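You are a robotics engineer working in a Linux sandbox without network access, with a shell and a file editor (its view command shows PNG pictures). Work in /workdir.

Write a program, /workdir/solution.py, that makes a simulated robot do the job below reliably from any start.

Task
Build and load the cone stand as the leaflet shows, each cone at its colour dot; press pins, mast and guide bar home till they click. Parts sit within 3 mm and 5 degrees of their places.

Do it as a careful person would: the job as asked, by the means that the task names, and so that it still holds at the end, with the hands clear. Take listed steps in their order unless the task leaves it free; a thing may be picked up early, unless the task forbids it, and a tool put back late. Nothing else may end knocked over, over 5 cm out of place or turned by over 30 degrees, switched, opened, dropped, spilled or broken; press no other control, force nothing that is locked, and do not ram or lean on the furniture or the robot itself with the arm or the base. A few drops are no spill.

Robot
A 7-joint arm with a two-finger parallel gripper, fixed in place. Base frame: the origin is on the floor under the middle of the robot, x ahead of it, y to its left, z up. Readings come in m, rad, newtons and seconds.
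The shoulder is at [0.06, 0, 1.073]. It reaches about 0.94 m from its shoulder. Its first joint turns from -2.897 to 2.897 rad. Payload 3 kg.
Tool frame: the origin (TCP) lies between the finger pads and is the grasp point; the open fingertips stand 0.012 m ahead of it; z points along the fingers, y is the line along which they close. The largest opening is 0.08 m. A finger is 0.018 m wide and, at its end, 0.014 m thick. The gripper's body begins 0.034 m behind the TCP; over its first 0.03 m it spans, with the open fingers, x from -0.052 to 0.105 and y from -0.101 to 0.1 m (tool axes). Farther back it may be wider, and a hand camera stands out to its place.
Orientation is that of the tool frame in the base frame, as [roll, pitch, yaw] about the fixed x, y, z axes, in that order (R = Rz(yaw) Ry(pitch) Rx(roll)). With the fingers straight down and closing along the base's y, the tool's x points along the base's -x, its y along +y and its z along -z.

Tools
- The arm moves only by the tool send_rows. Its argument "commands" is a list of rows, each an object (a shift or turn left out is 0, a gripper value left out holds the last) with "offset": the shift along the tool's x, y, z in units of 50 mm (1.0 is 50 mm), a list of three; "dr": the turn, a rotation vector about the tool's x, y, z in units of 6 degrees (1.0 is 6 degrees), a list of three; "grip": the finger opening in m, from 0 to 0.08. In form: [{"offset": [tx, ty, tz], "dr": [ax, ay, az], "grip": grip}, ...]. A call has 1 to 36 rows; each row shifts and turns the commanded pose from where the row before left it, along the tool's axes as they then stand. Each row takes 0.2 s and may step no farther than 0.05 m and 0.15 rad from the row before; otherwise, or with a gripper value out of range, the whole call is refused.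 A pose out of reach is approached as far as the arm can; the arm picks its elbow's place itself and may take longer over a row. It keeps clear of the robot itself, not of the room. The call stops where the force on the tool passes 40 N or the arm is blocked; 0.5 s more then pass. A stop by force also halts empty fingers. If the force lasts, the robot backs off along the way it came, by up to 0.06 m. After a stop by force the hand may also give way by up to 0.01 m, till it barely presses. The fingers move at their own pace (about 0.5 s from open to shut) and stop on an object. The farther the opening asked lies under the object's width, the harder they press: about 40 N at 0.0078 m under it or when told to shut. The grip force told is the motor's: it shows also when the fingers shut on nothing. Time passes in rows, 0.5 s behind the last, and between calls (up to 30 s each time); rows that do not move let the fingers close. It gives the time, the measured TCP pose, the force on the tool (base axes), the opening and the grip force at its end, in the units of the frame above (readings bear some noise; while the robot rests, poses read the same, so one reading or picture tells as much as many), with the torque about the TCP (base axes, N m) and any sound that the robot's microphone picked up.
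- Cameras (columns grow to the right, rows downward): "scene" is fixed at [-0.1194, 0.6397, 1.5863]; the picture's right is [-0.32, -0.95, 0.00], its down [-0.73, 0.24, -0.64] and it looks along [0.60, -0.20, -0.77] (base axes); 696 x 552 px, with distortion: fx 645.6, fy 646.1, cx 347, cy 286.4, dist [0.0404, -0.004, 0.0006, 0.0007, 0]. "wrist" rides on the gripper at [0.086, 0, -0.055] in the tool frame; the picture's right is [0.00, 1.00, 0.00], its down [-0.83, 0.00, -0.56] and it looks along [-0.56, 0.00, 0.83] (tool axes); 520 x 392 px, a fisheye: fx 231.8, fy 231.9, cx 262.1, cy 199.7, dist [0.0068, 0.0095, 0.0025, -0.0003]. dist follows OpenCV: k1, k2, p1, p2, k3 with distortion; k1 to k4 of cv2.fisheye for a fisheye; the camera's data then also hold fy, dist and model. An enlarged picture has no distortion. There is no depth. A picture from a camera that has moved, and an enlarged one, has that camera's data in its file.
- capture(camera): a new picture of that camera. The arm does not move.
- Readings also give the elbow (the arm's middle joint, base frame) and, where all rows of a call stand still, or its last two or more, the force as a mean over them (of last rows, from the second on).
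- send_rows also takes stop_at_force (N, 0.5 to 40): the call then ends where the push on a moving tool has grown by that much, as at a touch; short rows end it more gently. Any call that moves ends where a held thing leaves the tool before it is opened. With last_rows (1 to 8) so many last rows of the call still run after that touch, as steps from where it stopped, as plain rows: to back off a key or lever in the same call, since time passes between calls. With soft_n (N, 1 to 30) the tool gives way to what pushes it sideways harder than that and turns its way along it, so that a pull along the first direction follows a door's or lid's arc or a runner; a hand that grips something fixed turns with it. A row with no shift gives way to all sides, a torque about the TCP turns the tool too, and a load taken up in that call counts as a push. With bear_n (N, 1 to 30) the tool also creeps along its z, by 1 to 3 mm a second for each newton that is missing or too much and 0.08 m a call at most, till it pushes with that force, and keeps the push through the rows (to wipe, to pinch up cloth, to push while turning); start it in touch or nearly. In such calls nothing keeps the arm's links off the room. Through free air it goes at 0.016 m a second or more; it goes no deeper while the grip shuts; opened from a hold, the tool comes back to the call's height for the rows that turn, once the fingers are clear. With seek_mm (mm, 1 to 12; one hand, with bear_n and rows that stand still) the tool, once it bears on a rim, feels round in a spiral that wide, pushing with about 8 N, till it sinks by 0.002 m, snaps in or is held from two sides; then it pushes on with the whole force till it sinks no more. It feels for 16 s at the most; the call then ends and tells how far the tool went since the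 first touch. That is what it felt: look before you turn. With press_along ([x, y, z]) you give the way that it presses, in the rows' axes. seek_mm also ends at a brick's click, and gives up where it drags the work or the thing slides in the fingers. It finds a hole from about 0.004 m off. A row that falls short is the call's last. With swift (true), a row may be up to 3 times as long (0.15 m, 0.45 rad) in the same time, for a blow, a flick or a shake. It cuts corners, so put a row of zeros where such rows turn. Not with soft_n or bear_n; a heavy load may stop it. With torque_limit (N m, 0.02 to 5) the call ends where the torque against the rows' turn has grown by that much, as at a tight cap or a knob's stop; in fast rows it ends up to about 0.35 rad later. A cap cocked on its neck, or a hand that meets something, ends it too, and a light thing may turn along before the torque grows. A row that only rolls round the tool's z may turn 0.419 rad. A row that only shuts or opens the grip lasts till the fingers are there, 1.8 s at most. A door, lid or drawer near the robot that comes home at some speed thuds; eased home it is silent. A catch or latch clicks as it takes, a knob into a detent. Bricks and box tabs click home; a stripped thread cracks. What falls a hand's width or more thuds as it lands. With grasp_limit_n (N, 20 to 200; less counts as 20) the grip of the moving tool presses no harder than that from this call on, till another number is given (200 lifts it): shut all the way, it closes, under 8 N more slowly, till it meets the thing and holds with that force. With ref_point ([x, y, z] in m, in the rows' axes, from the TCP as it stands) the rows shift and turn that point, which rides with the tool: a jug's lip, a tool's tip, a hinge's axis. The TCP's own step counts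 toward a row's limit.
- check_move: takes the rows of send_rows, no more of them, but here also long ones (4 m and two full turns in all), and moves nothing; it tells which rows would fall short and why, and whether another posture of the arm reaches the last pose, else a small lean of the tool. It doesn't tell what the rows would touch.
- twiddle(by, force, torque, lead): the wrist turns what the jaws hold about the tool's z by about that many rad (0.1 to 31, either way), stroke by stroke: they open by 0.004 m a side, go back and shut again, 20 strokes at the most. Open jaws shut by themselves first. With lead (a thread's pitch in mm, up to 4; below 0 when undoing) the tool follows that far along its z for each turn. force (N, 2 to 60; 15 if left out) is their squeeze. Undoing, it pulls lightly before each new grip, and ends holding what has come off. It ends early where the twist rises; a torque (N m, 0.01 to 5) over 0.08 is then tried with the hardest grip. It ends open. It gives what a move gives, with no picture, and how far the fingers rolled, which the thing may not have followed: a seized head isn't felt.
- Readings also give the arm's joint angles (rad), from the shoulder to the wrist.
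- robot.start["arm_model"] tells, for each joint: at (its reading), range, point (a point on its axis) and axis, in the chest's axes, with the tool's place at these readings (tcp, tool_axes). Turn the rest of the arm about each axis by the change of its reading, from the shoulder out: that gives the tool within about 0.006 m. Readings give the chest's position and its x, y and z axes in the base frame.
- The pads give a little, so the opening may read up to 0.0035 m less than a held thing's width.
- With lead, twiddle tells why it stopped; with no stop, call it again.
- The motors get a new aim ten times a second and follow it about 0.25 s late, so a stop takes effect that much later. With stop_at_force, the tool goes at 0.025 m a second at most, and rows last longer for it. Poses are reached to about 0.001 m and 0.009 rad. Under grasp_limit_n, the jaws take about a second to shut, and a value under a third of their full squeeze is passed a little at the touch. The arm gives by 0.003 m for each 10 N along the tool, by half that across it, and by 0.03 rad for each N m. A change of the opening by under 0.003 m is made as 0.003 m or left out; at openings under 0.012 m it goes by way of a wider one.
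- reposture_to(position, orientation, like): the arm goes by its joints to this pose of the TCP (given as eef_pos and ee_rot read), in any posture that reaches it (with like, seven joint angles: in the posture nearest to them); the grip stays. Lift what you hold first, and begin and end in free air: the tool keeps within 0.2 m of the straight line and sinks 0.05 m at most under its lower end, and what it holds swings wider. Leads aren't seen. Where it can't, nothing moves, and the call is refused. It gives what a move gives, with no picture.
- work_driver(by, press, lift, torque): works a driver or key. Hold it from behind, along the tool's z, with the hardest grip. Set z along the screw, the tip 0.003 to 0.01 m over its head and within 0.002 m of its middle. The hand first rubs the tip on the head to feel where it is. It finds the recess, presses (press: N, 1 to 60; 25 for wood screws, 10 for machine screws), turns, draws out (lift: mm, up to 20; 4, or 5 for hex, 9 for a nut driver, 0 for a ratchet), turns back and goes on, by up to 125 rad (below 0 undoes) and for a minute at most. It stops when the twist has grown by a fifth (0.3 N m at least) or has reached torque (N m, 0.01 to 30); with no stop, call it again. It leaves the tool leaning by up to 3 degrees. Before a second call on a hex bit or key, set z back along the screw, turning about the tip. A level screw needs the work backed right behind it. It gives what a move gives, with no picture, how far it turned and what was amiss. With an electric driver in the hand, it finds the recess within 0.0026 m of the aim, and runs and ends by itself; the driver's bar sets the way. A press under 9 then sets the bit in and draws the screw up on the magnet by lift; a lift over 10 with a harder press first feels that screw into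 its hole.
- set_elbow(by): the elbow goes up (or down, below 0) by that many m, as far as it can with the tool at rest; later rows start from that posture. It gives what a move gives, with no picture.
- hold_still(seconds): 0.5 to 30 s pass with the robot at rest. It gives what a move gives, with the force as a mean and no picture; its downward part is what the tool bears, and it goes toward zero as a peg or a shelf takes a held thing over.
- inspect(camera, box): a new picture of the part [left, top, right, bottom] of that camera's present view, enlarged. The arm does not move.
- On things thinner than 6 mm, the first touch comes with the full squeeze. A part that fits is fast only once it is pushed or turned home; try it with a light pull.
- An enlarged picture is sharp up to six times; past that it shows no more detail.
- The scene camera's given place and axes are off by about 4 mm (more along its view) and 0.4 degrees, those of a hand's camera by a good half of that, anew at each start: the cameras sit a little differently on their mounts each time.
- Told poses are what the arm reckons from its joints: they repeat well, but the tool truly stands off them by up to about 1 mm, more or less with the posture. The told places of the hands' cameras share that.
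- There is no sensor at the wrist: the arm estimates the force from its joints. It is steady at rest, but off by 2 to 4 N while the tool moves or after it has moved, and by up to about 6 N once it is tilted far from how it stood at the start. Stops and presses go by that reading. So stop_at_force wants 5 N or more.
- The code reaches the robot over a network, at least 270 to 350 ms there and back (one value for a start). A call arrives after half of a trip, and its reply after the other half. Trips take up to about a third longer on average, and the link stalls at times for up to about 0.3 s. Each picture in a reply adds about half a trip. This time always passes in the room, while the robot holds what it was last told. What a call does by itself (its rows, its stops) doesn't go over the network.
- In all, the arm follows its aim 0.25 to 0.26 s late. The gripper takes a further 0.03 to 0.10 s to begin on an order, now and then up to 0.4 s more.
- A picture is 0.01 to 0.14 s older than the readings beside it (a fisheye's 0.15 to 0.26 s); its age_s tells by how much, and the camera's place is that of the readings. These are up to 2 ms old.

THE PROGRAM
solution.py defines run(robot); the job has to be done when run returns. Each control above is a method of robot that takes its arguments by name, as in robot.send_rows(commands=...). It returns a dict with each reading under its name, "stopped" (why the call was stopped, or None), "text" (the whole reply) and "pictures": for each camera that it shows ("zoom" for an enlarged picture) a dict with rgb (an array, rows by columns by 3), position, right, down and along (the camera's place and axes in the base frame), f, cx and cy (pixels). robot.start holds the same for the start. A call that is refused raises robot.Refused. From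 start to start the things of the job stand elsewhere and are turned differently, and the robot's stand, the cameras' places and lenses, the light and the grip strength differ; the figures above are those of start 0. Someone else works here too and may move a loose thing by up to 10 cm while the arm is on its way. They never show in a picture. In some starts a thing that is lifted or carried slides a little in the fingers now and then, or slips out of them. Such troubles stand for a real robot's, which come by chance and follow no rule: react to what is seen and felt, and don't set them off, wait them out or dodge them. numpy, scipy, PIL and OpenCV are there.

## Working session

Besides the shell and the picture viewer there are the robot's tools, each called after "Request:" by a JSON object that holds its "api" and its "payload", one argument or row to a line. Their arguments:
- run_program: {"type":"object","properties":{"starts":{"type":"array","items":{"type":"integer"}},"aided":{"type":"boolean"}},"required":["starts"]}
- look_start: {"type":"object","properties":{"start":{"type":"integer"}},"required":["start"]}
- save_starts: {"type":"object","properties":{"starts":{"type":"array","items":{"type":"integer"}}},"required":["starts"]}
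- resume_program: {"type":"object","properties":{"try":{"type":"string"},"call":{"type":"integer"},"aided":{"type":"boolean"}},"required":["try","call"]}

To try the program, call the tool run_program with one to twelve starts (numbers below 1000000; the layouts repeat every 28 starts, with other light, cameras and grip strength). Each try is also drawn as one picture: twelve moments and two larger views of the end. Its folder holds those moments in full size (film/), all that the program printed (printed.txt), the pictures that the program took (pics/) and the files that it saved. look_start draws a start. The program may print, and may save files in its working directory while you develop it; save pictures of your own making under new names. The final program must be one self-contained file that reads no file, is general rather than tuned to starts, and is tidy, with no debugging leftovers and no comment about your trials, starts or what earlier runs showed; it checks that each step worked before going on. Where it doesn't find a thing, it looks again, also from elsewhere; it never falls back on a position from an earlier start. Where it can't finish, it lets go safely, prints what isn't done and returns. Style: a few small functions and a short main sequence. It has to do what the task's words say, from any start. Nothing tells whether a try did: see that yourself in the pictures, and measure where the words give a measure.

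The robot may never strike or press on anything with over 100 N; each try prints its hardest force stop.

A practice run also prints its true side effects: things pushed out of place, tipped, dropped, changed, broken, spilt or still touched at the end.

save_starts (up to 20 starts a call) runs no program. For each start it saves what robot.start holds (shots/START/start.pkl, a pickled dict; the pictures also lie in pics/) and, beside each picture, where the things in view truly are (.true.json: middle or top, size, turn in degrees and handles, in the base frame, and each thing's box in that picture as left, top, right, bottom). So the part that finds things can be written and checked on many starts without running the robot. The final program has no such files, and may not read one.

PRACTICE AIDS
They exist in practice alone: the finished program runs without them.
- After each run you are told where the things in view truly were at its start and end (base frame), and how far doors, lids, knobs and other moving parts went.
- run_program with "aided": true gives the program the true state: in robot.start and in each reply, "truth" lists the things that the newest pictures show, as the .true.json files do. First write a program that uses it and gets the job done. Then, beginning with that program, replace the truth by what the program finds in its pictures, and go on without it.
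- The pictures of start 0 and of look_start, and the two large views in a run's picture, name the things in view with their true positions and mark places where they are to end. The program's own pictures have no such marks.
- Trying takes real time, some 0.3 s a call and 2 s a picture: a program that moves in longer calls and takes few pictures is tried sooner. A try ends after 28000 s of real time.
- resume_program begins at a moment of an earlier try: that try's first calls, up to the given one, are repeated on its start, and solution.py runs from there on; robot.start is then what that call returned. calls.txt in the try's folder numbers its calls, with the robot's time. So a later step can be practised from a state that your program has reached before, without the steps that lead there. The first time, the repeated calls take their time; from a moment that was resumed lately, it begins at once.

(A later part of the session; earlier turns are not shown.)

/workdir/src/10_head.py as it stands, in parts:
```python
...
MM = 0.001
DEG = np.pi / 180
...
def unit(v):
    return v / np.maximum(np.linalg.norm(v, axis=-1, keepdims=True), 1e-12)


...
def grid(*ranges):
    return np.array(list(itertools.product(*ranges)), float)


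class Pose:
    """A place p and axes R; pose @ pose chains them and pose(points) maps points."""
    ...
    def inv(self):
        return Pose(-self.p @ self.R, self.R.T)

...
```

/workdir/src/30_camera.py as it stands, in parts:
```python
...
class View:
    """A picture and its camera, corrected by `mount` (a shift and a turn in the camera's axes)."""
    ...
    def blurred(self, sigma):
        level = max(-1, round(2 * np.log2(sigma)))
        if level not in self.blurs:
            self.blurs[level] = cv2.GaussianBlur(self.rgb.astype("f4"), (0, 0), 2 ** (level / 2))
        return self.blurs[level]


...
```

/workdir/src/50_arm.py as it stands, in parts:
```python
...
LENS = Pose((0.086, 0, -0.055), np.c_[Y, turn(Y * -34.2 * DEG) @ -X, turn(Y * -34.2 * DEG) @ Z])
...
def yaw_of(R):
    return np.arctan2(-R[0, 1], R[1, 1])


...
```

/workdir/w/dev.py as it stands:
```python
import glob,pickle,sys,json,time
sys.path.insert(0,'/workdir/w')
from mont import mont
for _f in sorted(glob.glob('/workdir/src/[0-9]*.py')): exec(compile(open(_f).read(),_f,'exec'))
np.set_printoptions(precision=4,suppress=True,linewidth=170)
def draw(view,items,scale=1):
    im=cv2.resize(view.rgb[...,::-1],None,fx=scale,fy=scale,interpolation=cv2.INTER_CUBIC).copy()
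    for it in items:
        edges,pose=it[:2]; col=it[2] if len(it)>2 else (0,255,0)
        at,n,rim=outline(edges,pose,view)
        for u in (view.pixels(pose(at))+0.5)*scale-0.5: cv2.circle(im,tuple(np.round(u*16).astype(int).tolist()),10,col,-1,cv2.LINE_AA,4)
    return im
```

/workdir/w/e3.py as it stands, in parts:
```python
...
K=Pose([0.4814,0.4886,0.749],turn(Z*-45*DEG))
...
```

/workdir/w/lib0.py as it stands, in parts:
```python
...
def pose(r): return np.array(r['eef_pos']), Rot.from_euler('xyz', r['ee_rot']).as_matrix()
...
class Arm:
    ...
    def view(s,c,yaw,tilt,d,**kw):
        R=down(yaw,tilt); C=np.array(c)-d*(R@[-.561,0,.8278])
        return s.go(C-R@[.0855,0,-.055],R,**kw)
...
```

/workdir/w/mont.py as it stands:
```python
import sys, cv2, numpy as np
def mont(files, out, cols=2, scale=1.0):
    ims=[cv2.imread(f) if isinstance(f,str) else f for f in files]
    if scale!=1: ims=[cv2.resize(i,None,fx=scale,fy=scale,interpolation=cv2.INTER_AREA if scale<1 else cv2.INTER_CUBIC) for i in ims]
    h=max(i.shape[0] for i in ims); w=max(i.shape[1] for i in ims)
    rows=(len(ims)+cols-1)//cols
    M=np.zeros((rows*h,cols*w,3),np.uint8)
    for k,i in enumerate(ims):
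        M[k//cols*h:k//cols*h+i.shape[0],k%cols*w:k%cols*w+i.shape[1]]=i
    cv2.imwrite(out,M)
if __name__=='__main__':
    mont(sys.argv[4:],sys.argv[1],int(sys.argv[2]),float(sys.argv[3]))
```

View /workdir/w/a.png

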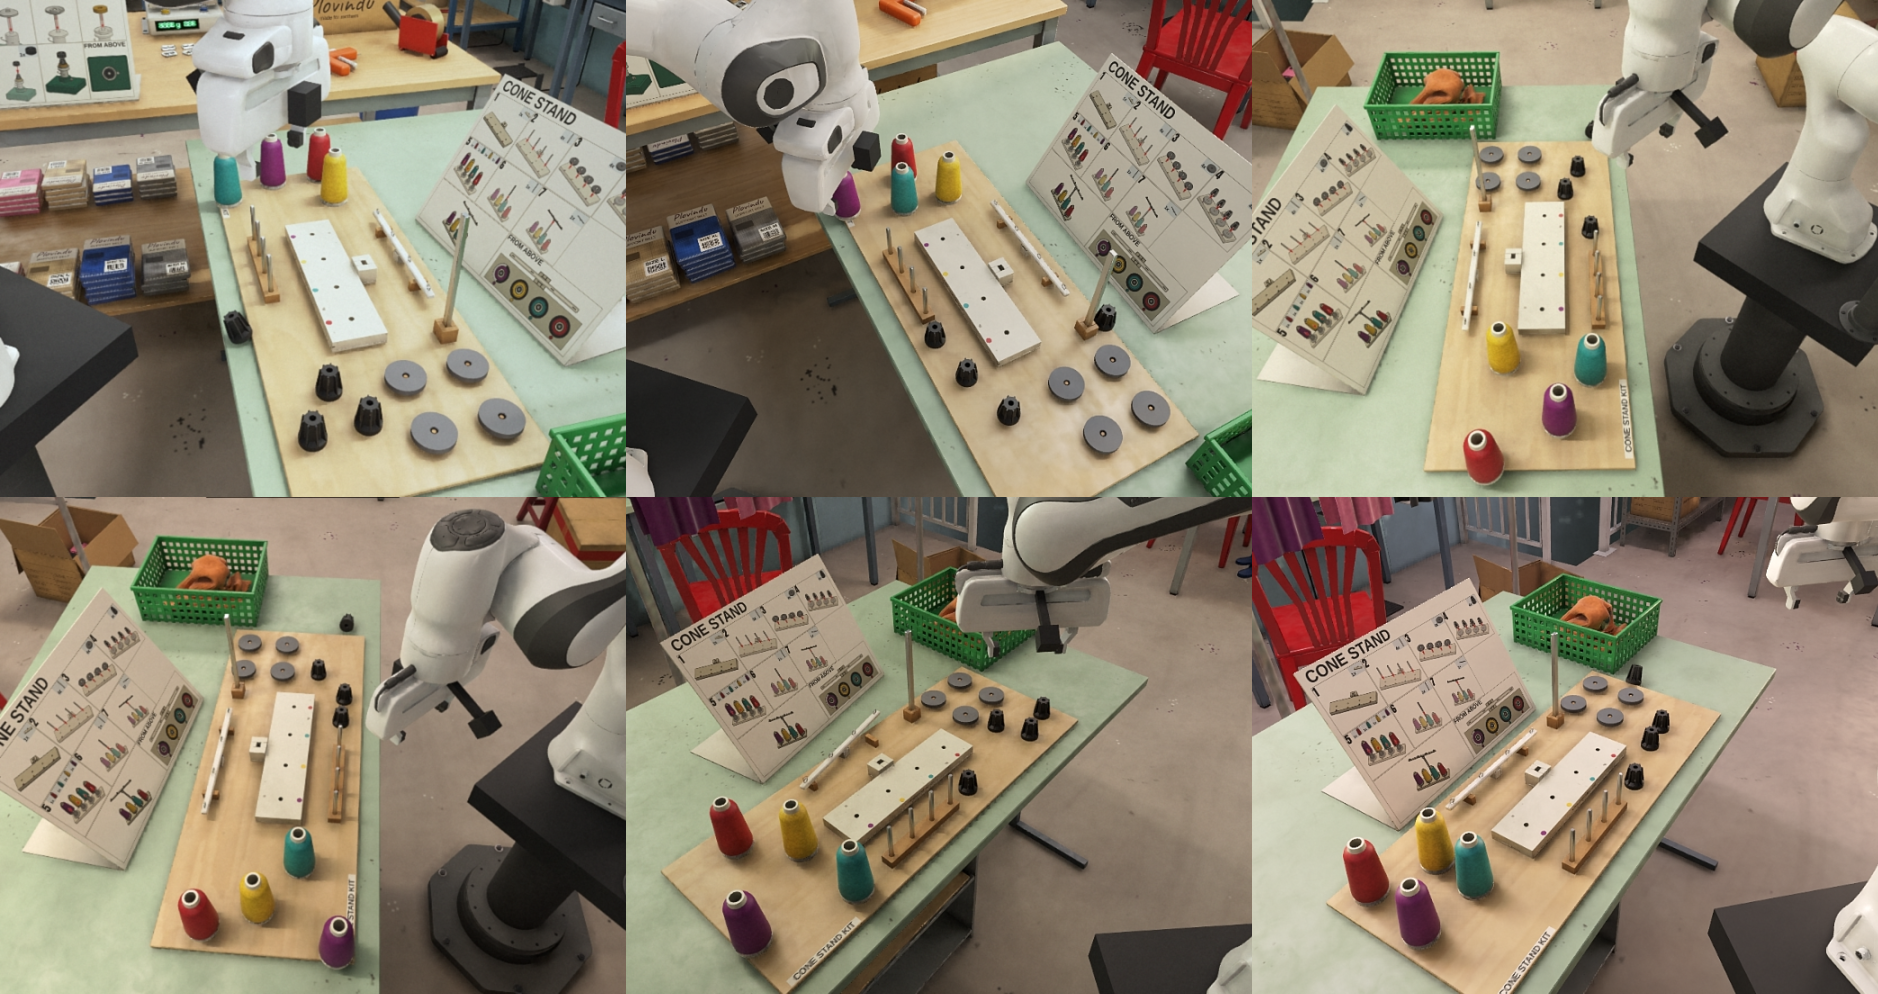

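```bash
cd /workdir && cat > w/t4.py <<'E'
exec(open('w/dev.py').read())
for n in range(14):
    s=pickle.load(open(f'shots/{n}/start.pkl','rb'))
    T=Pose(s['eef_pos'],Rotation.from_euler('xyz',s['ee_rot']).as_matrix())
    w=s['pictures']['wrist']; v=View(w)
    L=T.inv@v.told
    m=s['arm_model']; T2=Pose(np.array(m['tcp'])+s['chest position'],np.array(m['tool_axes']).T); L2=T2.inv@v.told
    print(n,T.p,L.p*1e3,L2.p*1e3,Rotation.from_matrix(LENS.R.T@L.R).as_rotvec()*1e3,w['f'],w['cx'],w['cy'],w['rgb'].shape,s['chest position'],s['pictures']['scene']['position'])
L=pickle.load(open('runs/006_start0/log.pkl','rb'))
for t,z,r in L[:40:2]:
    T=Pose(r['eef_pos'],Rotation.from_euler('xyz',r['ee_rot']).as_matrix()); v=View(z); Lz=T.inv@v.told
    print(t,T.p,round(yaw_of(T.R)/DEG),Lz.p*1e3,(v.told.p-(T@LENS).p)*1e3,Rotation.from_matrix(LENS.R.T@Lz.R).as_rotvec()*1e3, r['joint angles'])
E
python w/t4.py
```

```text
0 [0.4839 0.0377 1.0297] [ 85.1003   0.5822 -55.0997] [ 85.0054   0.817  -55.2915] [ 1.3005 -0.4316 -1.0075] 231.8 262.1 199.7 (392, 520, 3) [-0.0, -0.0001, 1.0729] [-0.1194  0.6397  1.5863]
1 [0.1081 0.4375 1.074 ] [ 86.3306   1.1991 -55.4574] [ 86.5502   0.8771 -55.2328] [-1.5254 -0.6203 -0.8638] 231.8 262.1 199.7 (392, 520, 3) [0.0001, 0.0002, 1.0731] [ 0.618  -0.1136  1.6317]
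2 [0.3924 0.2857 1.0599] [ 85.9993   1.3392 -55.3979] [ 86.0994   1.4207 -55.4982] [-1.0032 -0.1941  1.0998] 231.8 262.1 199.7 (392, 520, 3) [-0.0001, 0.0001, 1.0729] [ 0.7497 -0.228   1.3598]
3 [0.4309 0.0686 1.1106] [ 86.0089  -1.0041 -55.1287] [ 85.9098  -1.1246 -55.2277] [-0.2008 -0.7784 -2.1141] 231.8 262.1 199.7 (392, 520, 3) [-0.0001, 0.0001, 1.0729] [-0.7425  0.6627  2.13  ]
4 [0.4406 0.0945 1.0613] [ 84.401   -0.5327 -55.5003] [ 84.5188  -0.8226 -55.5747] [ 0.6625 -1.0897 -0.563 ] 231.8 262.1 199.7 (392, 520, 3) [-0.0, 0.0002, 1.0728] [-0.1658  0.9086  1.4991]
5 [0.278  0.4294 1.0516] [ 85.6008  -1.2719 -55.4995] [ 85.7889  -1.1945 -55.5173] [-1.0838 -1.1952  1.2773] 231.8 262.1 199.7 (392, 520, 3) [0.0001, -0.0001, 1.073] [ 0.5798 -0.0744  1.5852]
6 [-0.0049  0.3979  1.102 ] [ 84.9994  -1.0175 -55.5006] [ 85.133  -0.92  -55.449] [ 0.9961 -0.4432 -1.5072] 231.8 262.1 199.7 (392, 520, 3) [0.0001, -0.0001, 1.0729] [ 0.6461 -0.1782  1.5223]
7 [0.28   0.4849 1.1192] [ 86.1007   1.1163 -55.2007] [ 86.2002   1.1938 -55.2998] [0.5233 1.5674 0.4371] 231.8 262.1 199.7 (392, 520, 3) [0.0001, -0.0, 1.073] [ 0.6299 -0.5699  1.542 ]
8 [0.191  0.4114 1.0906] [ 85.4988  -0.9242 -55.2986] [ 85.3764  -0.8029 -55.6335] [-0.2791  0.1226  2.6084] 231.8 262.1 199.7 (392, 520, 3) [-0.0001, -0.0001, 1.0727] [-0.1545  0.9222  1.5677]
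9 [0.2071 0.3875 1.0182] [ 84.4003   0.6984 -55.2996] [ 84.5055   0.5251 -55.3914] [-0.9451  0.6175 -0.2999] 231.8 262.1 199.7 (392, 520, 3) [-0.0001, 0.0001, 1.073] [-0.0711  0.8254  1.5691]
10 [0.3469 0.3386 1.1217] [ 86.7145   0.6003 -55.6277] [ 86.7199   0.6597 -55.5196] [-0.118   1.7048  0.2015] 231.8 262.1 199.7 (392, 520, 3) [0.0001, -0.0, 1.0731] [-0.151   0.7875  1.5817]
11 [0.388  0.3914 1.0496] [ 86.9998   0.4129 -55.3002] [ 86.789    0.2851 -55.5173] [-1.0014 -0.5179  2.0619] 231.8 262.1 199.7 (392, 520, 3) [-0.0001, 0.0002, 1.073] [-0.7177  0.7452  1.6163]
12 [0.4198 0.3006 1.0803] [ 84.8007  -1.062  -55.1018] [ 84.9778  -1.0423 -55.2353] [-2.0019 -0.5358  0.5976] 231.8 262.1 199.7 (392, 520, 3) [0.0001, -0.0001, 1.0729] [-0.2624  0.4783  1.4986]
13 [ 0.526  -0.0779  1.0402] [ 86.4991   0.6605 -55.6997] [ 86.6326   0.5959 -55.4482] [ 0.1627 -0.3956 -0.3428] 231.8 262.1 199.7 (392, 520, 3) [0.0001, 0.0001, 1.073] [-0.3027  0.5439  1.4821]
base [0.4625 0.4694 1.0324] 45 [ 85.1802  -0.3366 -55.6243] [0.9342 0.4556 0.3078] [0.7492 0.354  0.0798] [0.545, 0.506, 0.398, 1.456, -0.143, 1.566, 0.175]
bar [0.4625 0.4694 1.0324] 45 [ 85.1802  -0.3366 -55.6243] [0.9342 0.4556 0.3078] [0.7492 0.354  0.0798] [0.545, 0.506, 0.398, 1.456, -0.143, 1.566, 0.175]
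socket [0.3705 0.3771 0.9838] 45 [ 84.7798  -0.0093 -55.0152] [0.8528 0.8434 0.2251] [0.4133 0.1761 1.2714] [0.45, -0.134, 0.44, 2.51, 0.066, 0.581, 0.052]
base [0.4968 0.4001 1.0604] 100 [ 85.3661  -0.8859 -55.4841] [0.7519 0.8487 0.3678] [0.1845 0.6251 2.0405] [0.424, 0.215, 0.387, 1.819, -0.23, 1.237, -0.846]
bar [0.4968 0.4001 1.0604] 100 [ 85.3661  -0.8859 -55.4841] [0.7519 0.8487 0.3678] [0.1767 0.7199 2.0611] [0.424, 0.215, 0.387, 1.819, -0.23, 1.237, -0.846]
socket [0.5952 0.3739 1.0737] 135 [ 85.8432  -0.8675 -55.4015] [0.5027 0.725  0.4001] [-1.5091 -0.1545  1.6129] [0.26, 0.346, 0.408, 1.628, -0.145, 1.199, -1.658]
base [0.5796 0.5238 1.0974] -160 [ 86.7813  -0.367  -55.1844] [0.5691 0.5954 0.3174] [-1.481   0.2744  0.4287] [0.4, 0.576, 0.567, 1.312, -0.408, 1.197, -2.496]
bar [0.5796 0.5238 1.0974] -160 [ 86.8148  -0.461  -55.1782] [0.5691 0.6954 0.3174] [-1.5694  0.2573  0.4289] [0.4, 0.576, 0.567, 1.312, -0.408, 1.197, -2.496]
socket [0.5135 0.3063 1.0122] 100 [ 85.0179  -0.6    -55.2404] [0.4283 1.0162 0.4077] [-1.324   0.6458  2.5282] [0.143, 0.04, 0.415, 2.203, 0.199, 0.848, -1.318]
base [0.3935 0.5036 1.0608] -10 [ 85.2771   0.625  -55.0457] [ 0.8171  0.4906 -0.0833] [-0.2903 -1.496  -1.0446] [0.494, 0.248, 0.49, 1.796, 0.047, 1.201, 1.131]
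bar [0.3935 0.5036 1.0608] -10 [ 85.2771   0.625  -55.0457] [ 0.8171  0.4906 -0.0833] [-0.3104 -1.4704 -0.9706] [0.494, 0.248, 0.49, 1.796, 0.047, 1.201, 1.131]
socket [0.4122 0.5568 1.0792] -45 [ 85.6232   0.8516 -55.4137] [0.9159 0.2873 0.3418] [-0.1279 -1.2499 -0.7467] [0.599, 0.34, 0.422, 1.639, 0.038, 1.15, 1.766]
mast [0.4786 0.3414 1.0449] 30 [ 84.1049   0.0953 -54.8495] [1.4943 0.973  0.6659] [1.8349 0.1783 1.3118] [0.298, -0.155, 0.391, 2.463, -0.035, 0.391, 0.204]
mastfoot [0.4786 0.3414 1.0449] 30 [ 84.0626   0.0954 -54.9401] [1.4943 0.973  0.7659] [1.8349 0.1783 1.3118] [0.298, -0.155, 0.391, 2.463, -0.035, 0.391, 0.204]
masttop [0.6531 0.2602 1.0834] 80 [ 84.8022  -0.366  -54.9427] [0.5633 1.0911 0.2529] [-0.2773 -1.1237  1.4724] [0.22, 0.227, 0.154, 1.785, 0.227, 1.011, -1.138]
mast [0.6064 0.486  1.147 ] -17 [ 84.9748   0.3062 -55.6002] [ 1.1509 -0.0383  0.4229] [ 1.8135 -1.3341 -0.9663] [0.665, 0.923, 0.054, 0.44, 0.11, 1.861, 1.023]
mastfoot [0.6064 0.486  1.147 ] -17 [ 84.958    0.305  -55.5016] [ 1.1509 -0.0383  0.3229] [ 1.7061 -1.0781 -1.3393] [0.665, 0.923, 0.054, 0.44, 0.11, 1.861, 1.023]
holder [0.437  0.2138 0.9348] 80 [ 84.7121  -0.8246 -54.9309] [1.031  1.1006 0.2631] [ 0.2871 -0.5092  0.8237] [1.581, -0.367, -1.194, 2.702, -0.284, 0.45, -0.761]
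pad [0.5166 0.2595 0.916 ] 30 [ 84.2379   0.06   -54.8025] [1.4241 0.8946 0.5649] [ 0.1816 -0.4524  0.3897] [1.155, 0.148, -0.534, 2.546, 0.595, 0.04, -0.473]
pad [0.6186 0.3721 0.9924] -20 [ 85.4012   0.7076 -55.3024] [0.8465 0.4444 0.1917] [ 1.508  -0.9409 -0.0217] [1.021, 0.593, -0.602, 1.515, 0.473, 1.283, 0.661]
```

```bash
cd /workdir && cat > src/60_base.py <<'E'
# ---------------------------------------------------------------- finding the base

HOLES = grid([-115.5, -38.5, 38.5, 115.5], [0], [0]) * MM
MARKS = np.r_[HOLES, HOLES - 34 * MM * Y]


def spots(view, height):
    """Pixels of the small round spots on a level face, and where on it they lie."""
    cell = 1 * MM
    xs = ys = np.arange(-1, 1, cell)
    return None
E
cat > w/t5.py <<'E'
exec(open('w/dev.py').read())
HOLES = grid([-115.5, -38.5, 38.5, 115.5], [0], [0]) * MM
MARKS = np.r_[HOLES, HOLES - 34 * MM * Y]
def rays(view,px):
    flat=(px-view.centre)/view.f
    r=np.maximum(np.linalg.norm(flat,axis=-1,keepdims=True),1e-9)
    q=np.c_[flat/r*np.sin(r),np.cos(r)] if view.model=='fisheye' else np.c_[flat,np.ones(len(flat))]
    return q@view.pose.R.T
def spots(view,size):
    im=view.blurred(0.7)
    k=int(size*3)//2*2+1
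    bg=cv2.medianBlur(view.rgb,k).astype('f4')
    d=1-(im/(bg+1)).min(-1)
    lab,m=ndimage.label(d>0.22)
    out=[]
    for i,s in enumerate(ndimage.find_objects(lab)):
        M=lab[s]==i+1
        if 0.1*size**2<M.sum()<3*size**2 and M.mean()>0.55:
            y,x=ndimage.center_of_mass(d[s]*M); out.append((x+s[1].start,y+s[0].start))
    return np.array(out)
ims=[]
for n in range(14):
    s=pickle.load(open(f'shots/{n}/start.pkl','rb'))
    v=View(s['pictures']['scene'])
    size=0.009*v.f[0]/np.linalg.norm(v.pose.p-[0.45,0.45,0.77])
    px=spots(v,size); r=rays(v,px); P=v.pose.p+r*((0.771-v.pose.p[2])/r[:,2])[:,None]
    tree=cKDTree(P); best=[]
    for a,b in itertools.permutations(range(len(P)),2):
        L=np.linalg.norm(P[b]-P[a])
        if abs(L/0.231-1)<0.06:
            u=(P[b]-P[a])/0.231; K=Pose((P[a]+P[b])/2,np.c_[u,np.cross(Z,u),Z])
            d,i=tree.query(K(MARKS)); inside=(np.abs(Pose(K.p,K.R/(L/.231)**2).inv(P)[:,:2])<[0.145,0.038]).all(1).sum()
            m=(d<0.004).sum()
            best.append((m-0.5*(inside-m),m,K.p,np.arctan2(u[1],u[0])/DEG,L))
    best.sort(key=lambda t:-t[0]); print(n,len(P),round(size,1),best[0],[b[0] for b in best[1:4]])
    im=v.rgb[...,::-1].copy()
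    for p in px: cv2.circle(im,tuple(np.round(p).astype(int).tolist()),5,(0,255,0),1)
    ims.append(im)
mont(ims[:12],'w/a.png',4,0.7)
E
python w/t5.py
```

```text
0 211 5.7 (np.float64(7.5), np.int64(8), array([0.4826, 0.4861, 0.771 ]), np.float64(-45.24178432424705), np.float64(0.23278951233083658)) [np.float64(6.5), np.float64(2.5), np.float64(2.0)]
1 244 4.8 (np.float64(8.0), np.int64(8), array([0.4798, 0.4953, 0.771 ]), np.float64(-45.26790298611039), np.float64(0.23495834751158542)) [np.float64(8.0), np.float64(3.0), np.float64(3.0)]
2 207 6.3 (np.float64(8.0), np.int64(8), array([0.38  , 0.4568, 0.771 ]), np.float64(-45.104388630073856), np.float64(0.23522199979509223)) [np.float64(8.0), np.float64(4.0), np.float64(3.0)]
3 403 3.7 (np.float64(8.0), np.int64(8), array([0.4546, 0.4587, 0.771 ]), np.float64(-45.144989513555544), np.float64(0.23505936336105995)) [np.float64(4.0), np.float64(2.5), np.float64(2.0)]
4 312 4.8 (np.float64(8.0), np.int64(8), array([0.3117, 0.4677, 0.771 ]), np.float64(135.12160000537952), np.float64(0.23542880881819633)) [np.float64(8.0), np.float64(3.0), np.float64(2.5)]
5 199 5.8 (np.float64(8.0), np.int64(8), array([0.4482, 0.5237, 0.771 ]), np.float64(-44.889599859384724), np.float64(0.23284610808770073)) [np.float64(8.0), np.float64(5.0), np.float64(3.0)]
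6 285 4.9 (np.float64(8.0), np.int64(8), array([0.3675, 0.4533, 0.771 ]), np.float64(-45.027177293271706), np.float64(0.23606575522901355)) [np.float64(8.0), np.float64(2.5), np.float64(2.5)]
7 303 5.3 (np.float64(8.0), np.int64(8), array([0.4086, 0.4844, 0.771 ]), np.float64(-45.01221896980661), np.float64(0.23299142353970315)) [np.float64(5.0), np.float64(2.5), np.float64(2.5)]
8 222 4.8 (np.float64(8.0), np.int64(8), array([0.2995, 0.4716, 0.771 ]), np.float64(134.95008465644935), np.float64(0.22998622689755685)) [np.float64(8.0), np.float64(3.0), np.float64(2.5)]
9 222 5.0 (np.float64(8.0), np.int64(8), array([0.4286, 0.425 , 0.771 ]), np.float64(135.09856290990624), np.float64(0.2352315019026544)) [np.float64(8.0), np.float64(3.0), np.float64(2.5)]
10 242 5.3 (np.float64(8.0), np.int64(8), array([0.4209, 0.5058, 0.771 ]), np.float64(134.78264097569206), np.float64(0.23220795877143885)) [np.float64(8.0), np.float64(3.0), np.float64(2.5)]
11 287 4.6 (np.float64(8.0), np.int64(8), array([0.3411, 0.4857, 0.771 ]), np.float64(-45.04826534160214), np.float64(0.23682465775077047)) [np.float64(5.5), np.float64(3.5), np.float64(3.0)]
12 199 5.5 (np.float64(8.0), np.int64(8), array([0.4865, 0.4867, 0.771 ]), np.float64(-44.48131927355415), np.float64(0.23584304731456757)) [np.float64(5.5), np.float64(3.0), np.float64(2.5)]
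13 214 5.6 (np.float64(8.0), np.int64(8), array([0.4546, 0.3801, 0.771 ]), np.float64(-44.98418701078216), np.float64(0.23576847098973938)) [np.float64(5.5), np.float64(3.0), np.float64(2.0)]
```

```bash
cd /workdir && python - <<'E'
import json,glob,pickle,numpy as np
for n in range(14):
    T=json.load(open(f'shots/{n}/pics/000_scene.true.json'))['things']
    s=pickle.load(open(f'shots/{n}/start.pkl','rb'))['pictures']['scene']
    d={}
    for t in T: d.setdefault(t['name'],[]).append(t)
    print(n,s['f'],s['dist'],{k:(v[0]['size'],v[0]['foot_top_z']) for k,v in d.items()})
    p=np.array([t['centre'] for t in d.get('spool pin',[])]); 
    if len(p)>1: print('   pins span',np.linalg.norm(p[:,None]-p[None],axis=2).max())
E
```

```text
0 645.6 [ 0.0404 -0.004   0.0006  0.0007  0.    ] {'felt pad': ([0.053, 0.056, 0.008], [0.756, 0.764]), 'cone holder': ([0.034, 0.034, 0.04], [0.749, 0.789]), 'overlock cone': ([0.056, 0.053, 0.11], [0.749, 0.859]), 'spool pin': ([0.008, 0.008, 0.085], [0.749, 0.834])}
   pins span 0.1499066376115481
1 562.0 [ 0.0404 -0.004   0.0006  0.0007  0.    ] {'felt pad': ([0.053, 0.056, 0.008], [0.756, 0.764]), 'cone holder': ([0.034, 0.034, 0.04], [0.749, 0.789]), 'overlock cone': ([0.056, 0.053, 0.11], [0.749, 0.859]), 'spool pin': ([0.008, 0.008, 0.085], [0.749, 0.834])}
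   pins span 0.1499066376115481
2 659.1 [ 0.0404 -0.004   0.0006  0.0007  0.    ] {'felt pad': ([0.053, 0.056, 0.008], [0.756, 0.764]), 'cone holder': ([0.034, 0.034, 0.04], [0.749, 0.789]), 'overlock cone': ([0.056, 0.053, 0.11], [0.749, 0.859]), 'spool pin': ([0.008, 0.008, 0.085], [0.749, 0.834])}
   pins span 0.14990663761154807
3 756.0 [ 0.0404 -0.004   0.0006  0.0007  0.    ] {'felt pad': ([0.053, 0.056, 0.008], [0.756, 0.764]), 'cone holder': ([0.034, 0.034, 0.04], [0.749, 0.789]), 'overlock cone': ([0.056, 0.053, 0.11], [0.749, 0.859]), 'spool pin': ([0.008, 0.008, 0.085], [0.749, 0.834])}
   pins span 0.14990663761154804
4 568.5 [ 0.0404 -0.004   0.0006  0.0007  0.    ] {'felt pad': ([0.053, 0.056, 0.008], [0.756, 0.764]), 'cone holder': ([0.034, 0.034, 0.04], [0.749, 0.789]), 'overlock cone': ([0.056, 0.053, 0.11], [0.749, 0.859]), 'spool pin': ([0.008, 0.008, 0.085], [0.749, 0.834])}
   pins span 0.14990663761154813
5 632.5 [ 0.0404 -0.004   0.0006  0.0007  0.    ] {'felt pad': ([0.053, 0.056, 0.008], [0.756, 0.764]), 'cone holder': ([0.034, 0.034, 0.04], [0.749, 0.789]), 'overlock cone': ([0.056, 0.053, 0.11], [0.749, 0.859]), 'spool pin': ([0.008, 0.008, 0.085], [0.749, 0.834])}
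   pins span 0.1499066376115481
6 545.6 [ 0.0404 -0.004   0.0006  0.0007  0.    ] {'felt pad': ([0.053, 0.056, 0.008], [0.756, 0.764]), 'cone holder': ([0.034, 0.034, 0.04], [0.749, 0.789]), 'overlock cone': ([0.056, 0.053, 0.11], [0.749, 0.859]), 'spool pin': ([0.008, 0.008, 0.085], [0.749, 0.834])}
   pins span 0.14990663761154807
7 756.0 [ 0.0404 -0.004   0.0006  0.0007  0.    ] {'felt pad': ([0.053, 0.056, 0.008], [0.756, 0.764]), 'cone holder': ([0.034, 0.034, 0.04], [0.749, 0.789]), 'overlock cone': ([0.056, 0.053, 0.11], [0.749, 0.859]), 'spool pin': ([0.008, 0.008, 0.085], [0.749, 0.834])}
   pins span 0.1499066376115481
8 588.5 [ 0.0404 -0.004   0.0006  0.0007  0.    ] {'felt pad': ([0.053, 0.056, 0.008], [0.756, 0.764]), 'cone holder': ([0.034, 0.034, 0.04], [0.749, 0.789]), 'overlock cone': ([0.056, 0.053, 0.11], [0.749, 0.859]), 'spool pin': ([0.008, 0.008, 0.085], [0.749, 0.834])}
   pins span 0.14990663761154813
9 571.3 [ 0.0404 -0.004   0.0006  0.0007  0.    ] {'felt pad': ([0.053, 0.056, 0.008], [0.756, 0.764]), 'cone holder': ([0.034, 0.034, 0.04], [0.749, 0.789]), 'overlock cone': ([0.056, 0.053, 0.11], [0.749, 0.859]), 'spool pin': ([0.008, 0.008, 0.085], [0.749, 0.834])}
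   pins span 0.14990663761154804
10 630.0 [ 0.0404 -0.004   0.0006  0.0007  0.    ] {'felt pad': ([0.053, 0.056, 0.008], [0.756, 0.764]), 'cone holder': ([0.034, 0.034, 0.04], [0.749, 0.789]), 'overlock cone': ([0.056, 0.053, 0.11], [0.749, 0.859]), 'spool pin': ([0.008, 0.008, 0.085], [0.749, 0.834])}
   pins span 0.1499066376115481
11 756.0 [ 0.0404 -0.004   0.0006  0.0007  0.    ] {'felt pad': ([0.053, 0.056, 0.008], [0.756, 0.764]), 'cone holder': ([0.034, 0.034, 0.04], [0.749, 0.789]), 'overlock cone': ([0.056, 0.053, 0.11], [0.749, 0.859]), 'spool pin': ([0.008, 0.008, 0.085], [0.749, 0.834])}
   pins span 0.14990663761154813
12 624.6 [ 0.0404 -0.004   0.0006  0.0007  0.    ] {'felt pad': ([0.053, 0.056, 0.008], [0.756, 0.764]), 'cone holder': ([0.034, 0.034, 0.04], [0.749, 0.789]), 'overlock cone': ([0.056, 0.053, 0.11], [0.749, 0.859]), 'spool pin': ([0.008, 0.008, 0.085], [0.749, 0.834])}
   pins span 0.1499066376115481
13 650.0 [ 0.0404 -0.004   0.0006  0.0007  0.    ] {'felt pad': ([0.053, 0.056, 0.008], [0.756, 0.764]), 'cone holder': ([0.034, 0.034, 0.04], [0.749, 0.789]), 'overlock cone': ([0.056, 0.053, 0.11], [0.749, 0.859]), 'spool pin': ([0.008, 0.008, 0.085], [0.749, 0.834])}
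   pins span 0.14990663761154804
```

```bash
cd /workdir && cat > src/20_shapes.py <<'E'
# ---------------------------------------------------------------- shapes

Shape = namedtuple("Shape", "skin at along face_a face_b convex sharp")
ROUND = np.array([(np.cos(a), np.sin(a)) for a in np.arange(48) * 7.5 * DEG])


def oblong(x, y):
    return np.array([(x, y), (-x, y), (-x, -y), (x, -y)]) / 2


def dotted(start, end, pitch):
    count = max(int(np.ceil(np.linalg.norm(end - start, axis=-1).max() / pitch)), 1)
    return np.linspace(start, end, 2 * count + 1)[1::2]


def solid(section, profile, pose=Pose((0, 0, 0)), pitch=2 * MM):
    """Points on the skin and the edges of a cross-section swept along a profile of (scale, height) in mm.

    The profile runs up the outside.  Its first and last entries only tell how the faces go on.
    """
    rings = np.array([np.c_[section * s, np.full(len(section), z)] for s, z in profile]) * MM
    after = np.roll(rings, -1, 1)
    faces = unit(np.cross(after[:-1] - rings[1:], after[1:] - rings[:-1]))
    found = []

    def add(start, end, a, b, convex):
        found.extend((at, unit(end - start), a, b, convex, a @ b < 0.8) for at in dotted(start, end, pitch))

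    for i, j in itertools.product(range(1, len(rings) - 1), range(len(section))):
        below, above = faces[i - 1, j], faces[i, j]
        add(rings[i, j], after[i, j], below, above, (rings[i + 1, j] - rings[i, j]) @ below < 0)
        if i < len(rings) - 2 and profile[i + 1][1] > profile[i][1]:
            add(rings[i, j], rings[i + 1, j], faces[i, j - 1], above, True)
    loops = dotted(rings, after, pitch).swapaxes(0, 1)
    skin = np.concatenate([dotted(a, b, pitch).reshape(-1, 3) for a, b in zip(loops, loops[1:])])
    skin = skin[np.unique(np.round(2 * skin / pitch), axis=0, return_index=True)[1]]
    at, along, a, b, convex, sharp = map(np.array, zip(*found))
    return Shape(pose(skin), pose(at), along @ pose.R.T, a @ pose.R.T, b @ pose.R.T, convex, sharp)


def joined(*solids):
    return Shape(*map(np.concatenate, zip(*solids)))


def block(x, y, z, pitch=4):
    """Points on the faces of a box that spans the given ranges in mm."""
    points = grid(*(np.linspace(a, b, int(np.ceil((b - a) / pitch)) + 1) for a, b in (x, y, z)))
    return points[(points == points.min(0)).any(1) | (points == points.max(0)).any(1)] * MM


E
grep -n "solid(" w/meas.py | head -20; cat w/meas.py | head -60
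```

```text
28:    return solid(ROUND,[(r,z-1),(r,z),(0,z)])
29:def hole(r,z): return solid(ROUND,[(r+1,z),(r,z),(r,z-1)])
31:'holder':(lambda a:joined(solid(ROUND,[(0,0),(a[0],0),(a[0],a[1]),(0,a[1])]),ring(a[2],40),hole(a[3],40)),[17.5,6,10,4.5],[0.4598,0.3416,0.7493]),
32:'pad':(lambda a:solid(ROUND,[(0,0),(a[0],0),(a[0],a[1]),(a[2],a[1]),(a[2]-1,a[1]-1.5)]),[27.6,8,5.2],[0.6762,0.3504,0.7564]),
33:'pin':(lambda a:solid(ROUND,[(a[0],10),(a[0],18),(a[0],a[1]),(a[2],85),(0,85)]),[4,82,2.5],[0.4212,0.4074,0.7492]),
34:'cone':(lambda a:joined(solid(ROUND,[(0,0),(a[0],0),(a[0],a[1]),(a[2],a[3]),(a[4],a[5]),(a[6],a[7]),(0,a[7])]),solid(ROUND,[(20,a[7]),(a[8],a[7]),(a[9],110),(a[10],110),(a[10],100)])),[25,5,27,14,21,88,15,99,12,11,8],[0.2358,0.5848,0.7493]),
35:'mast':(lambda a:solid(oblong(a[0],a[1]),[(1,20),(1,30),(1,210),(0,210)]),[10,8],[0.6897,0.4633,0.749]),
36:'socket':(lambda a:joined(solid(oblong(a[0],a[1]),[(1,0),(1,a[2]),(0,a[2])]),solid(oblong(a[3],a[4]),[(2,a[2]),(1,a[2]),(1,0)])),[36,36,12,11,9],np.array([0.482,0.489,0.7705])+np.array([1,1,0])*.7071*0.059),
37:'base':(lambda a:joined(solid(oblong(a[0],a[1]),[(0,-20),(1,-20),(1,0),(0,0)],Pose((0,a[2]*MM,0)),pitch=6*MM),*[solid(ROUND,[(9,0),(a[3],0),(a[3],-5)],Pose((k*a[4]*MM,0,0))) for k in (-1.5,-.5,.5,1.5)],*[solid(ROUND,[(9,0),(a[5],0),(a[5],-5)],Pose((k*a[4]*MM,-a[6]*MM,0))) for k in (-1.5,-.5,.5,1.5)]),[310,82,0,4.3,77,5,34],[0.482,0.4892,0.7705]),
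38:'bar':(lambda a:joined(solid(oblong(a[0],a[1]),[(0,a[2]),(1,a[2]),(1,a[3]),(0,a[3])]),solid(oblong(a[4],a[5]),[(0,0),(1,0),(1,a[2]),(2,a[2])])),[250,12,20,28,18,16],[0.555,0.605,0.749]),
exec(open('/workdir/w/dev.py').read())
L=pickle.load(open('runs/006_start0/log.pkl','rb'))
mount=np.load('w/mount0.npy')
KR=turn(Z*-45*DEG)
def score(e,pose,views,step):
    s=[]
    for v in views:
        at,n,rim=outline(e,pose,v)
        if len(at)==0: continue
        o,st=edge_strength(v,pose(at),n@pose.R.T,step,rim,None)
        s.append((st*np.exp(-0.5*(o/2)**2)).max(1))
    return np.concatenate(s).mean()
def tune(f,a,p,views,freez=False,steps=(0.4,0.2,0.1)):
    x=np.r_[a,0,0,0,0].astype(float); n=len(a)
    F=lambda x,step:score(f(x[:n]),Pose(np.array(p)+x[n:n+3]*MM,KR@turn(Z*x[n+3]*.005)),views,step*MM)
    for step in steps:
        b=F(x,step)
        for it in range(3):
            for i in range(len(x)):
                if i==n+2 and freez: continue
                for sg in (1,-1):
                    while True:
                        y=x.copy(); y[i]+=sg*step; c=F(y,step)
                        if c>b: x,b=y,c
                        else: break
    return x[:n],Pose(np.array(p)+x[n:n+3]*MM,KR@turn(Z*x[n+3]*.005)),b
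def ring(r,z): 
    return solid(ROUND,[(r,z-1),(r,z),(0,z)])
def hole(r,z): return solid(ROUND,[(r+1,z),(r,z),(r,z-1)])
S={
'holder':(lambda a:joined(solid(ROUND,[(0,0),(a[0],0),(a[0],a[1]),(0,a[1])]),ring(a[2],40),hole(a[3],40)),[17.5,6,10,4.5],[0.4598,0.3416,0.7493]),
'pad':(lambda a:solid(ROUND,[(0,0),(a[0],0),(a[0],a[1]),(a[2],a[1]),(a[2]-1,a[1]-1.5)]),[27.6,8,5.2],[0.6762,0.3504,0.7564]),
'pin':(lambda a:solid(ROUND,[(a[0],10),(a[0],18),(a[0],a[1]),(a[2],85),(0,85)]),[4,82,2.5],[0.4212,0.4074,0.7492]),
'cone':(lambda a:joined(solid(ROUND,[(0,0),(a[0],0),(a[0],a[1]),(a[2],a[3]),(a[4],a[5]),(a[6],a[7]),(0,a[7])]),solid(ROUND,[(20,a[7]),(a[8],a[7]),(a[9],110),(a[10],110),(a[10],100)])),[25,5,27,14,21,88,15,99,12,11,8],[0.2358,0.5848,0.7493]),
'mast':(lambda a:solid(oblong(a[0],a[1]),[(1,20),(1,30),(1,210),(0,210)]),[10,8],[0.6897,0.4633,0.749]),
'socket':(lambda a:joined(solid(oblong(a[0],a[1]),[(1,0),(1,a[2]),(0,a[2])]),solid(oblong(a[3],a[4]),[(2,a[2]),(1,a[2]),(1,0)])),[36,36,12,11,9],np.array([0.482,0.489,0.7705])+np.array([1,1,0])*.7071*0.059),
'base':(lambda a:joined(solid(oblong(a[0],a[1]),[(0,-20),(1,-20),(1,0),(0,0)],Pose((0,a[2]*MM,0)),pitch=6*MM),*[solid(ROUND,[(9,0),(a[3],0),(a[3],-5)],Pose((k*a[4]*MM,0,0))) for k in (-1.5,-.5,.5,1.5)],*[solid(ROUND,[(9,0),(a[5],0),(a[5],-5)],Pose((k*a[4]*MM,-a[6]*MM,0))) for k in (-1.5,-.5,.5,1.5)]),[310,82,0,4.3,77,5,34],[0.482,0.4892,0.7705]),
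'bar':(lambda a:joined(solid(oblong(a[0],a[1]),[(0,a[2]),(1,a[2]),(1,a[3]),(0,a[3])]),solid(oblong(a[4],a[5]),[(0,0),(1,0),(1,a[2]),(2,a[2])])),[250,12,20,28,18,16],[0.555,0.605,0.749]),
}
ims=[]
for k in sys.argv[1:]:
    f,a,p=S[k]
    views=[View(z,mount) for t,z,r in L if t.startswith(k)]
    a,pose,q=tune(f,a,p,views,freez=k in('socket','bar'),steps=(1.6,0.8,0.4,0.2,0.1) if k in('socket','bar','base') else (.4,.2,.1))
    print(k,a,pose.p,np.degrees(np.arctan2(pose.R[1,0],pose.R[0,0])),q)
    ims+=[draw(v,[(f(a),pose)],1.2) for v in views[1:3]]
mont(ims,'w/a.png',4,0.8)
```

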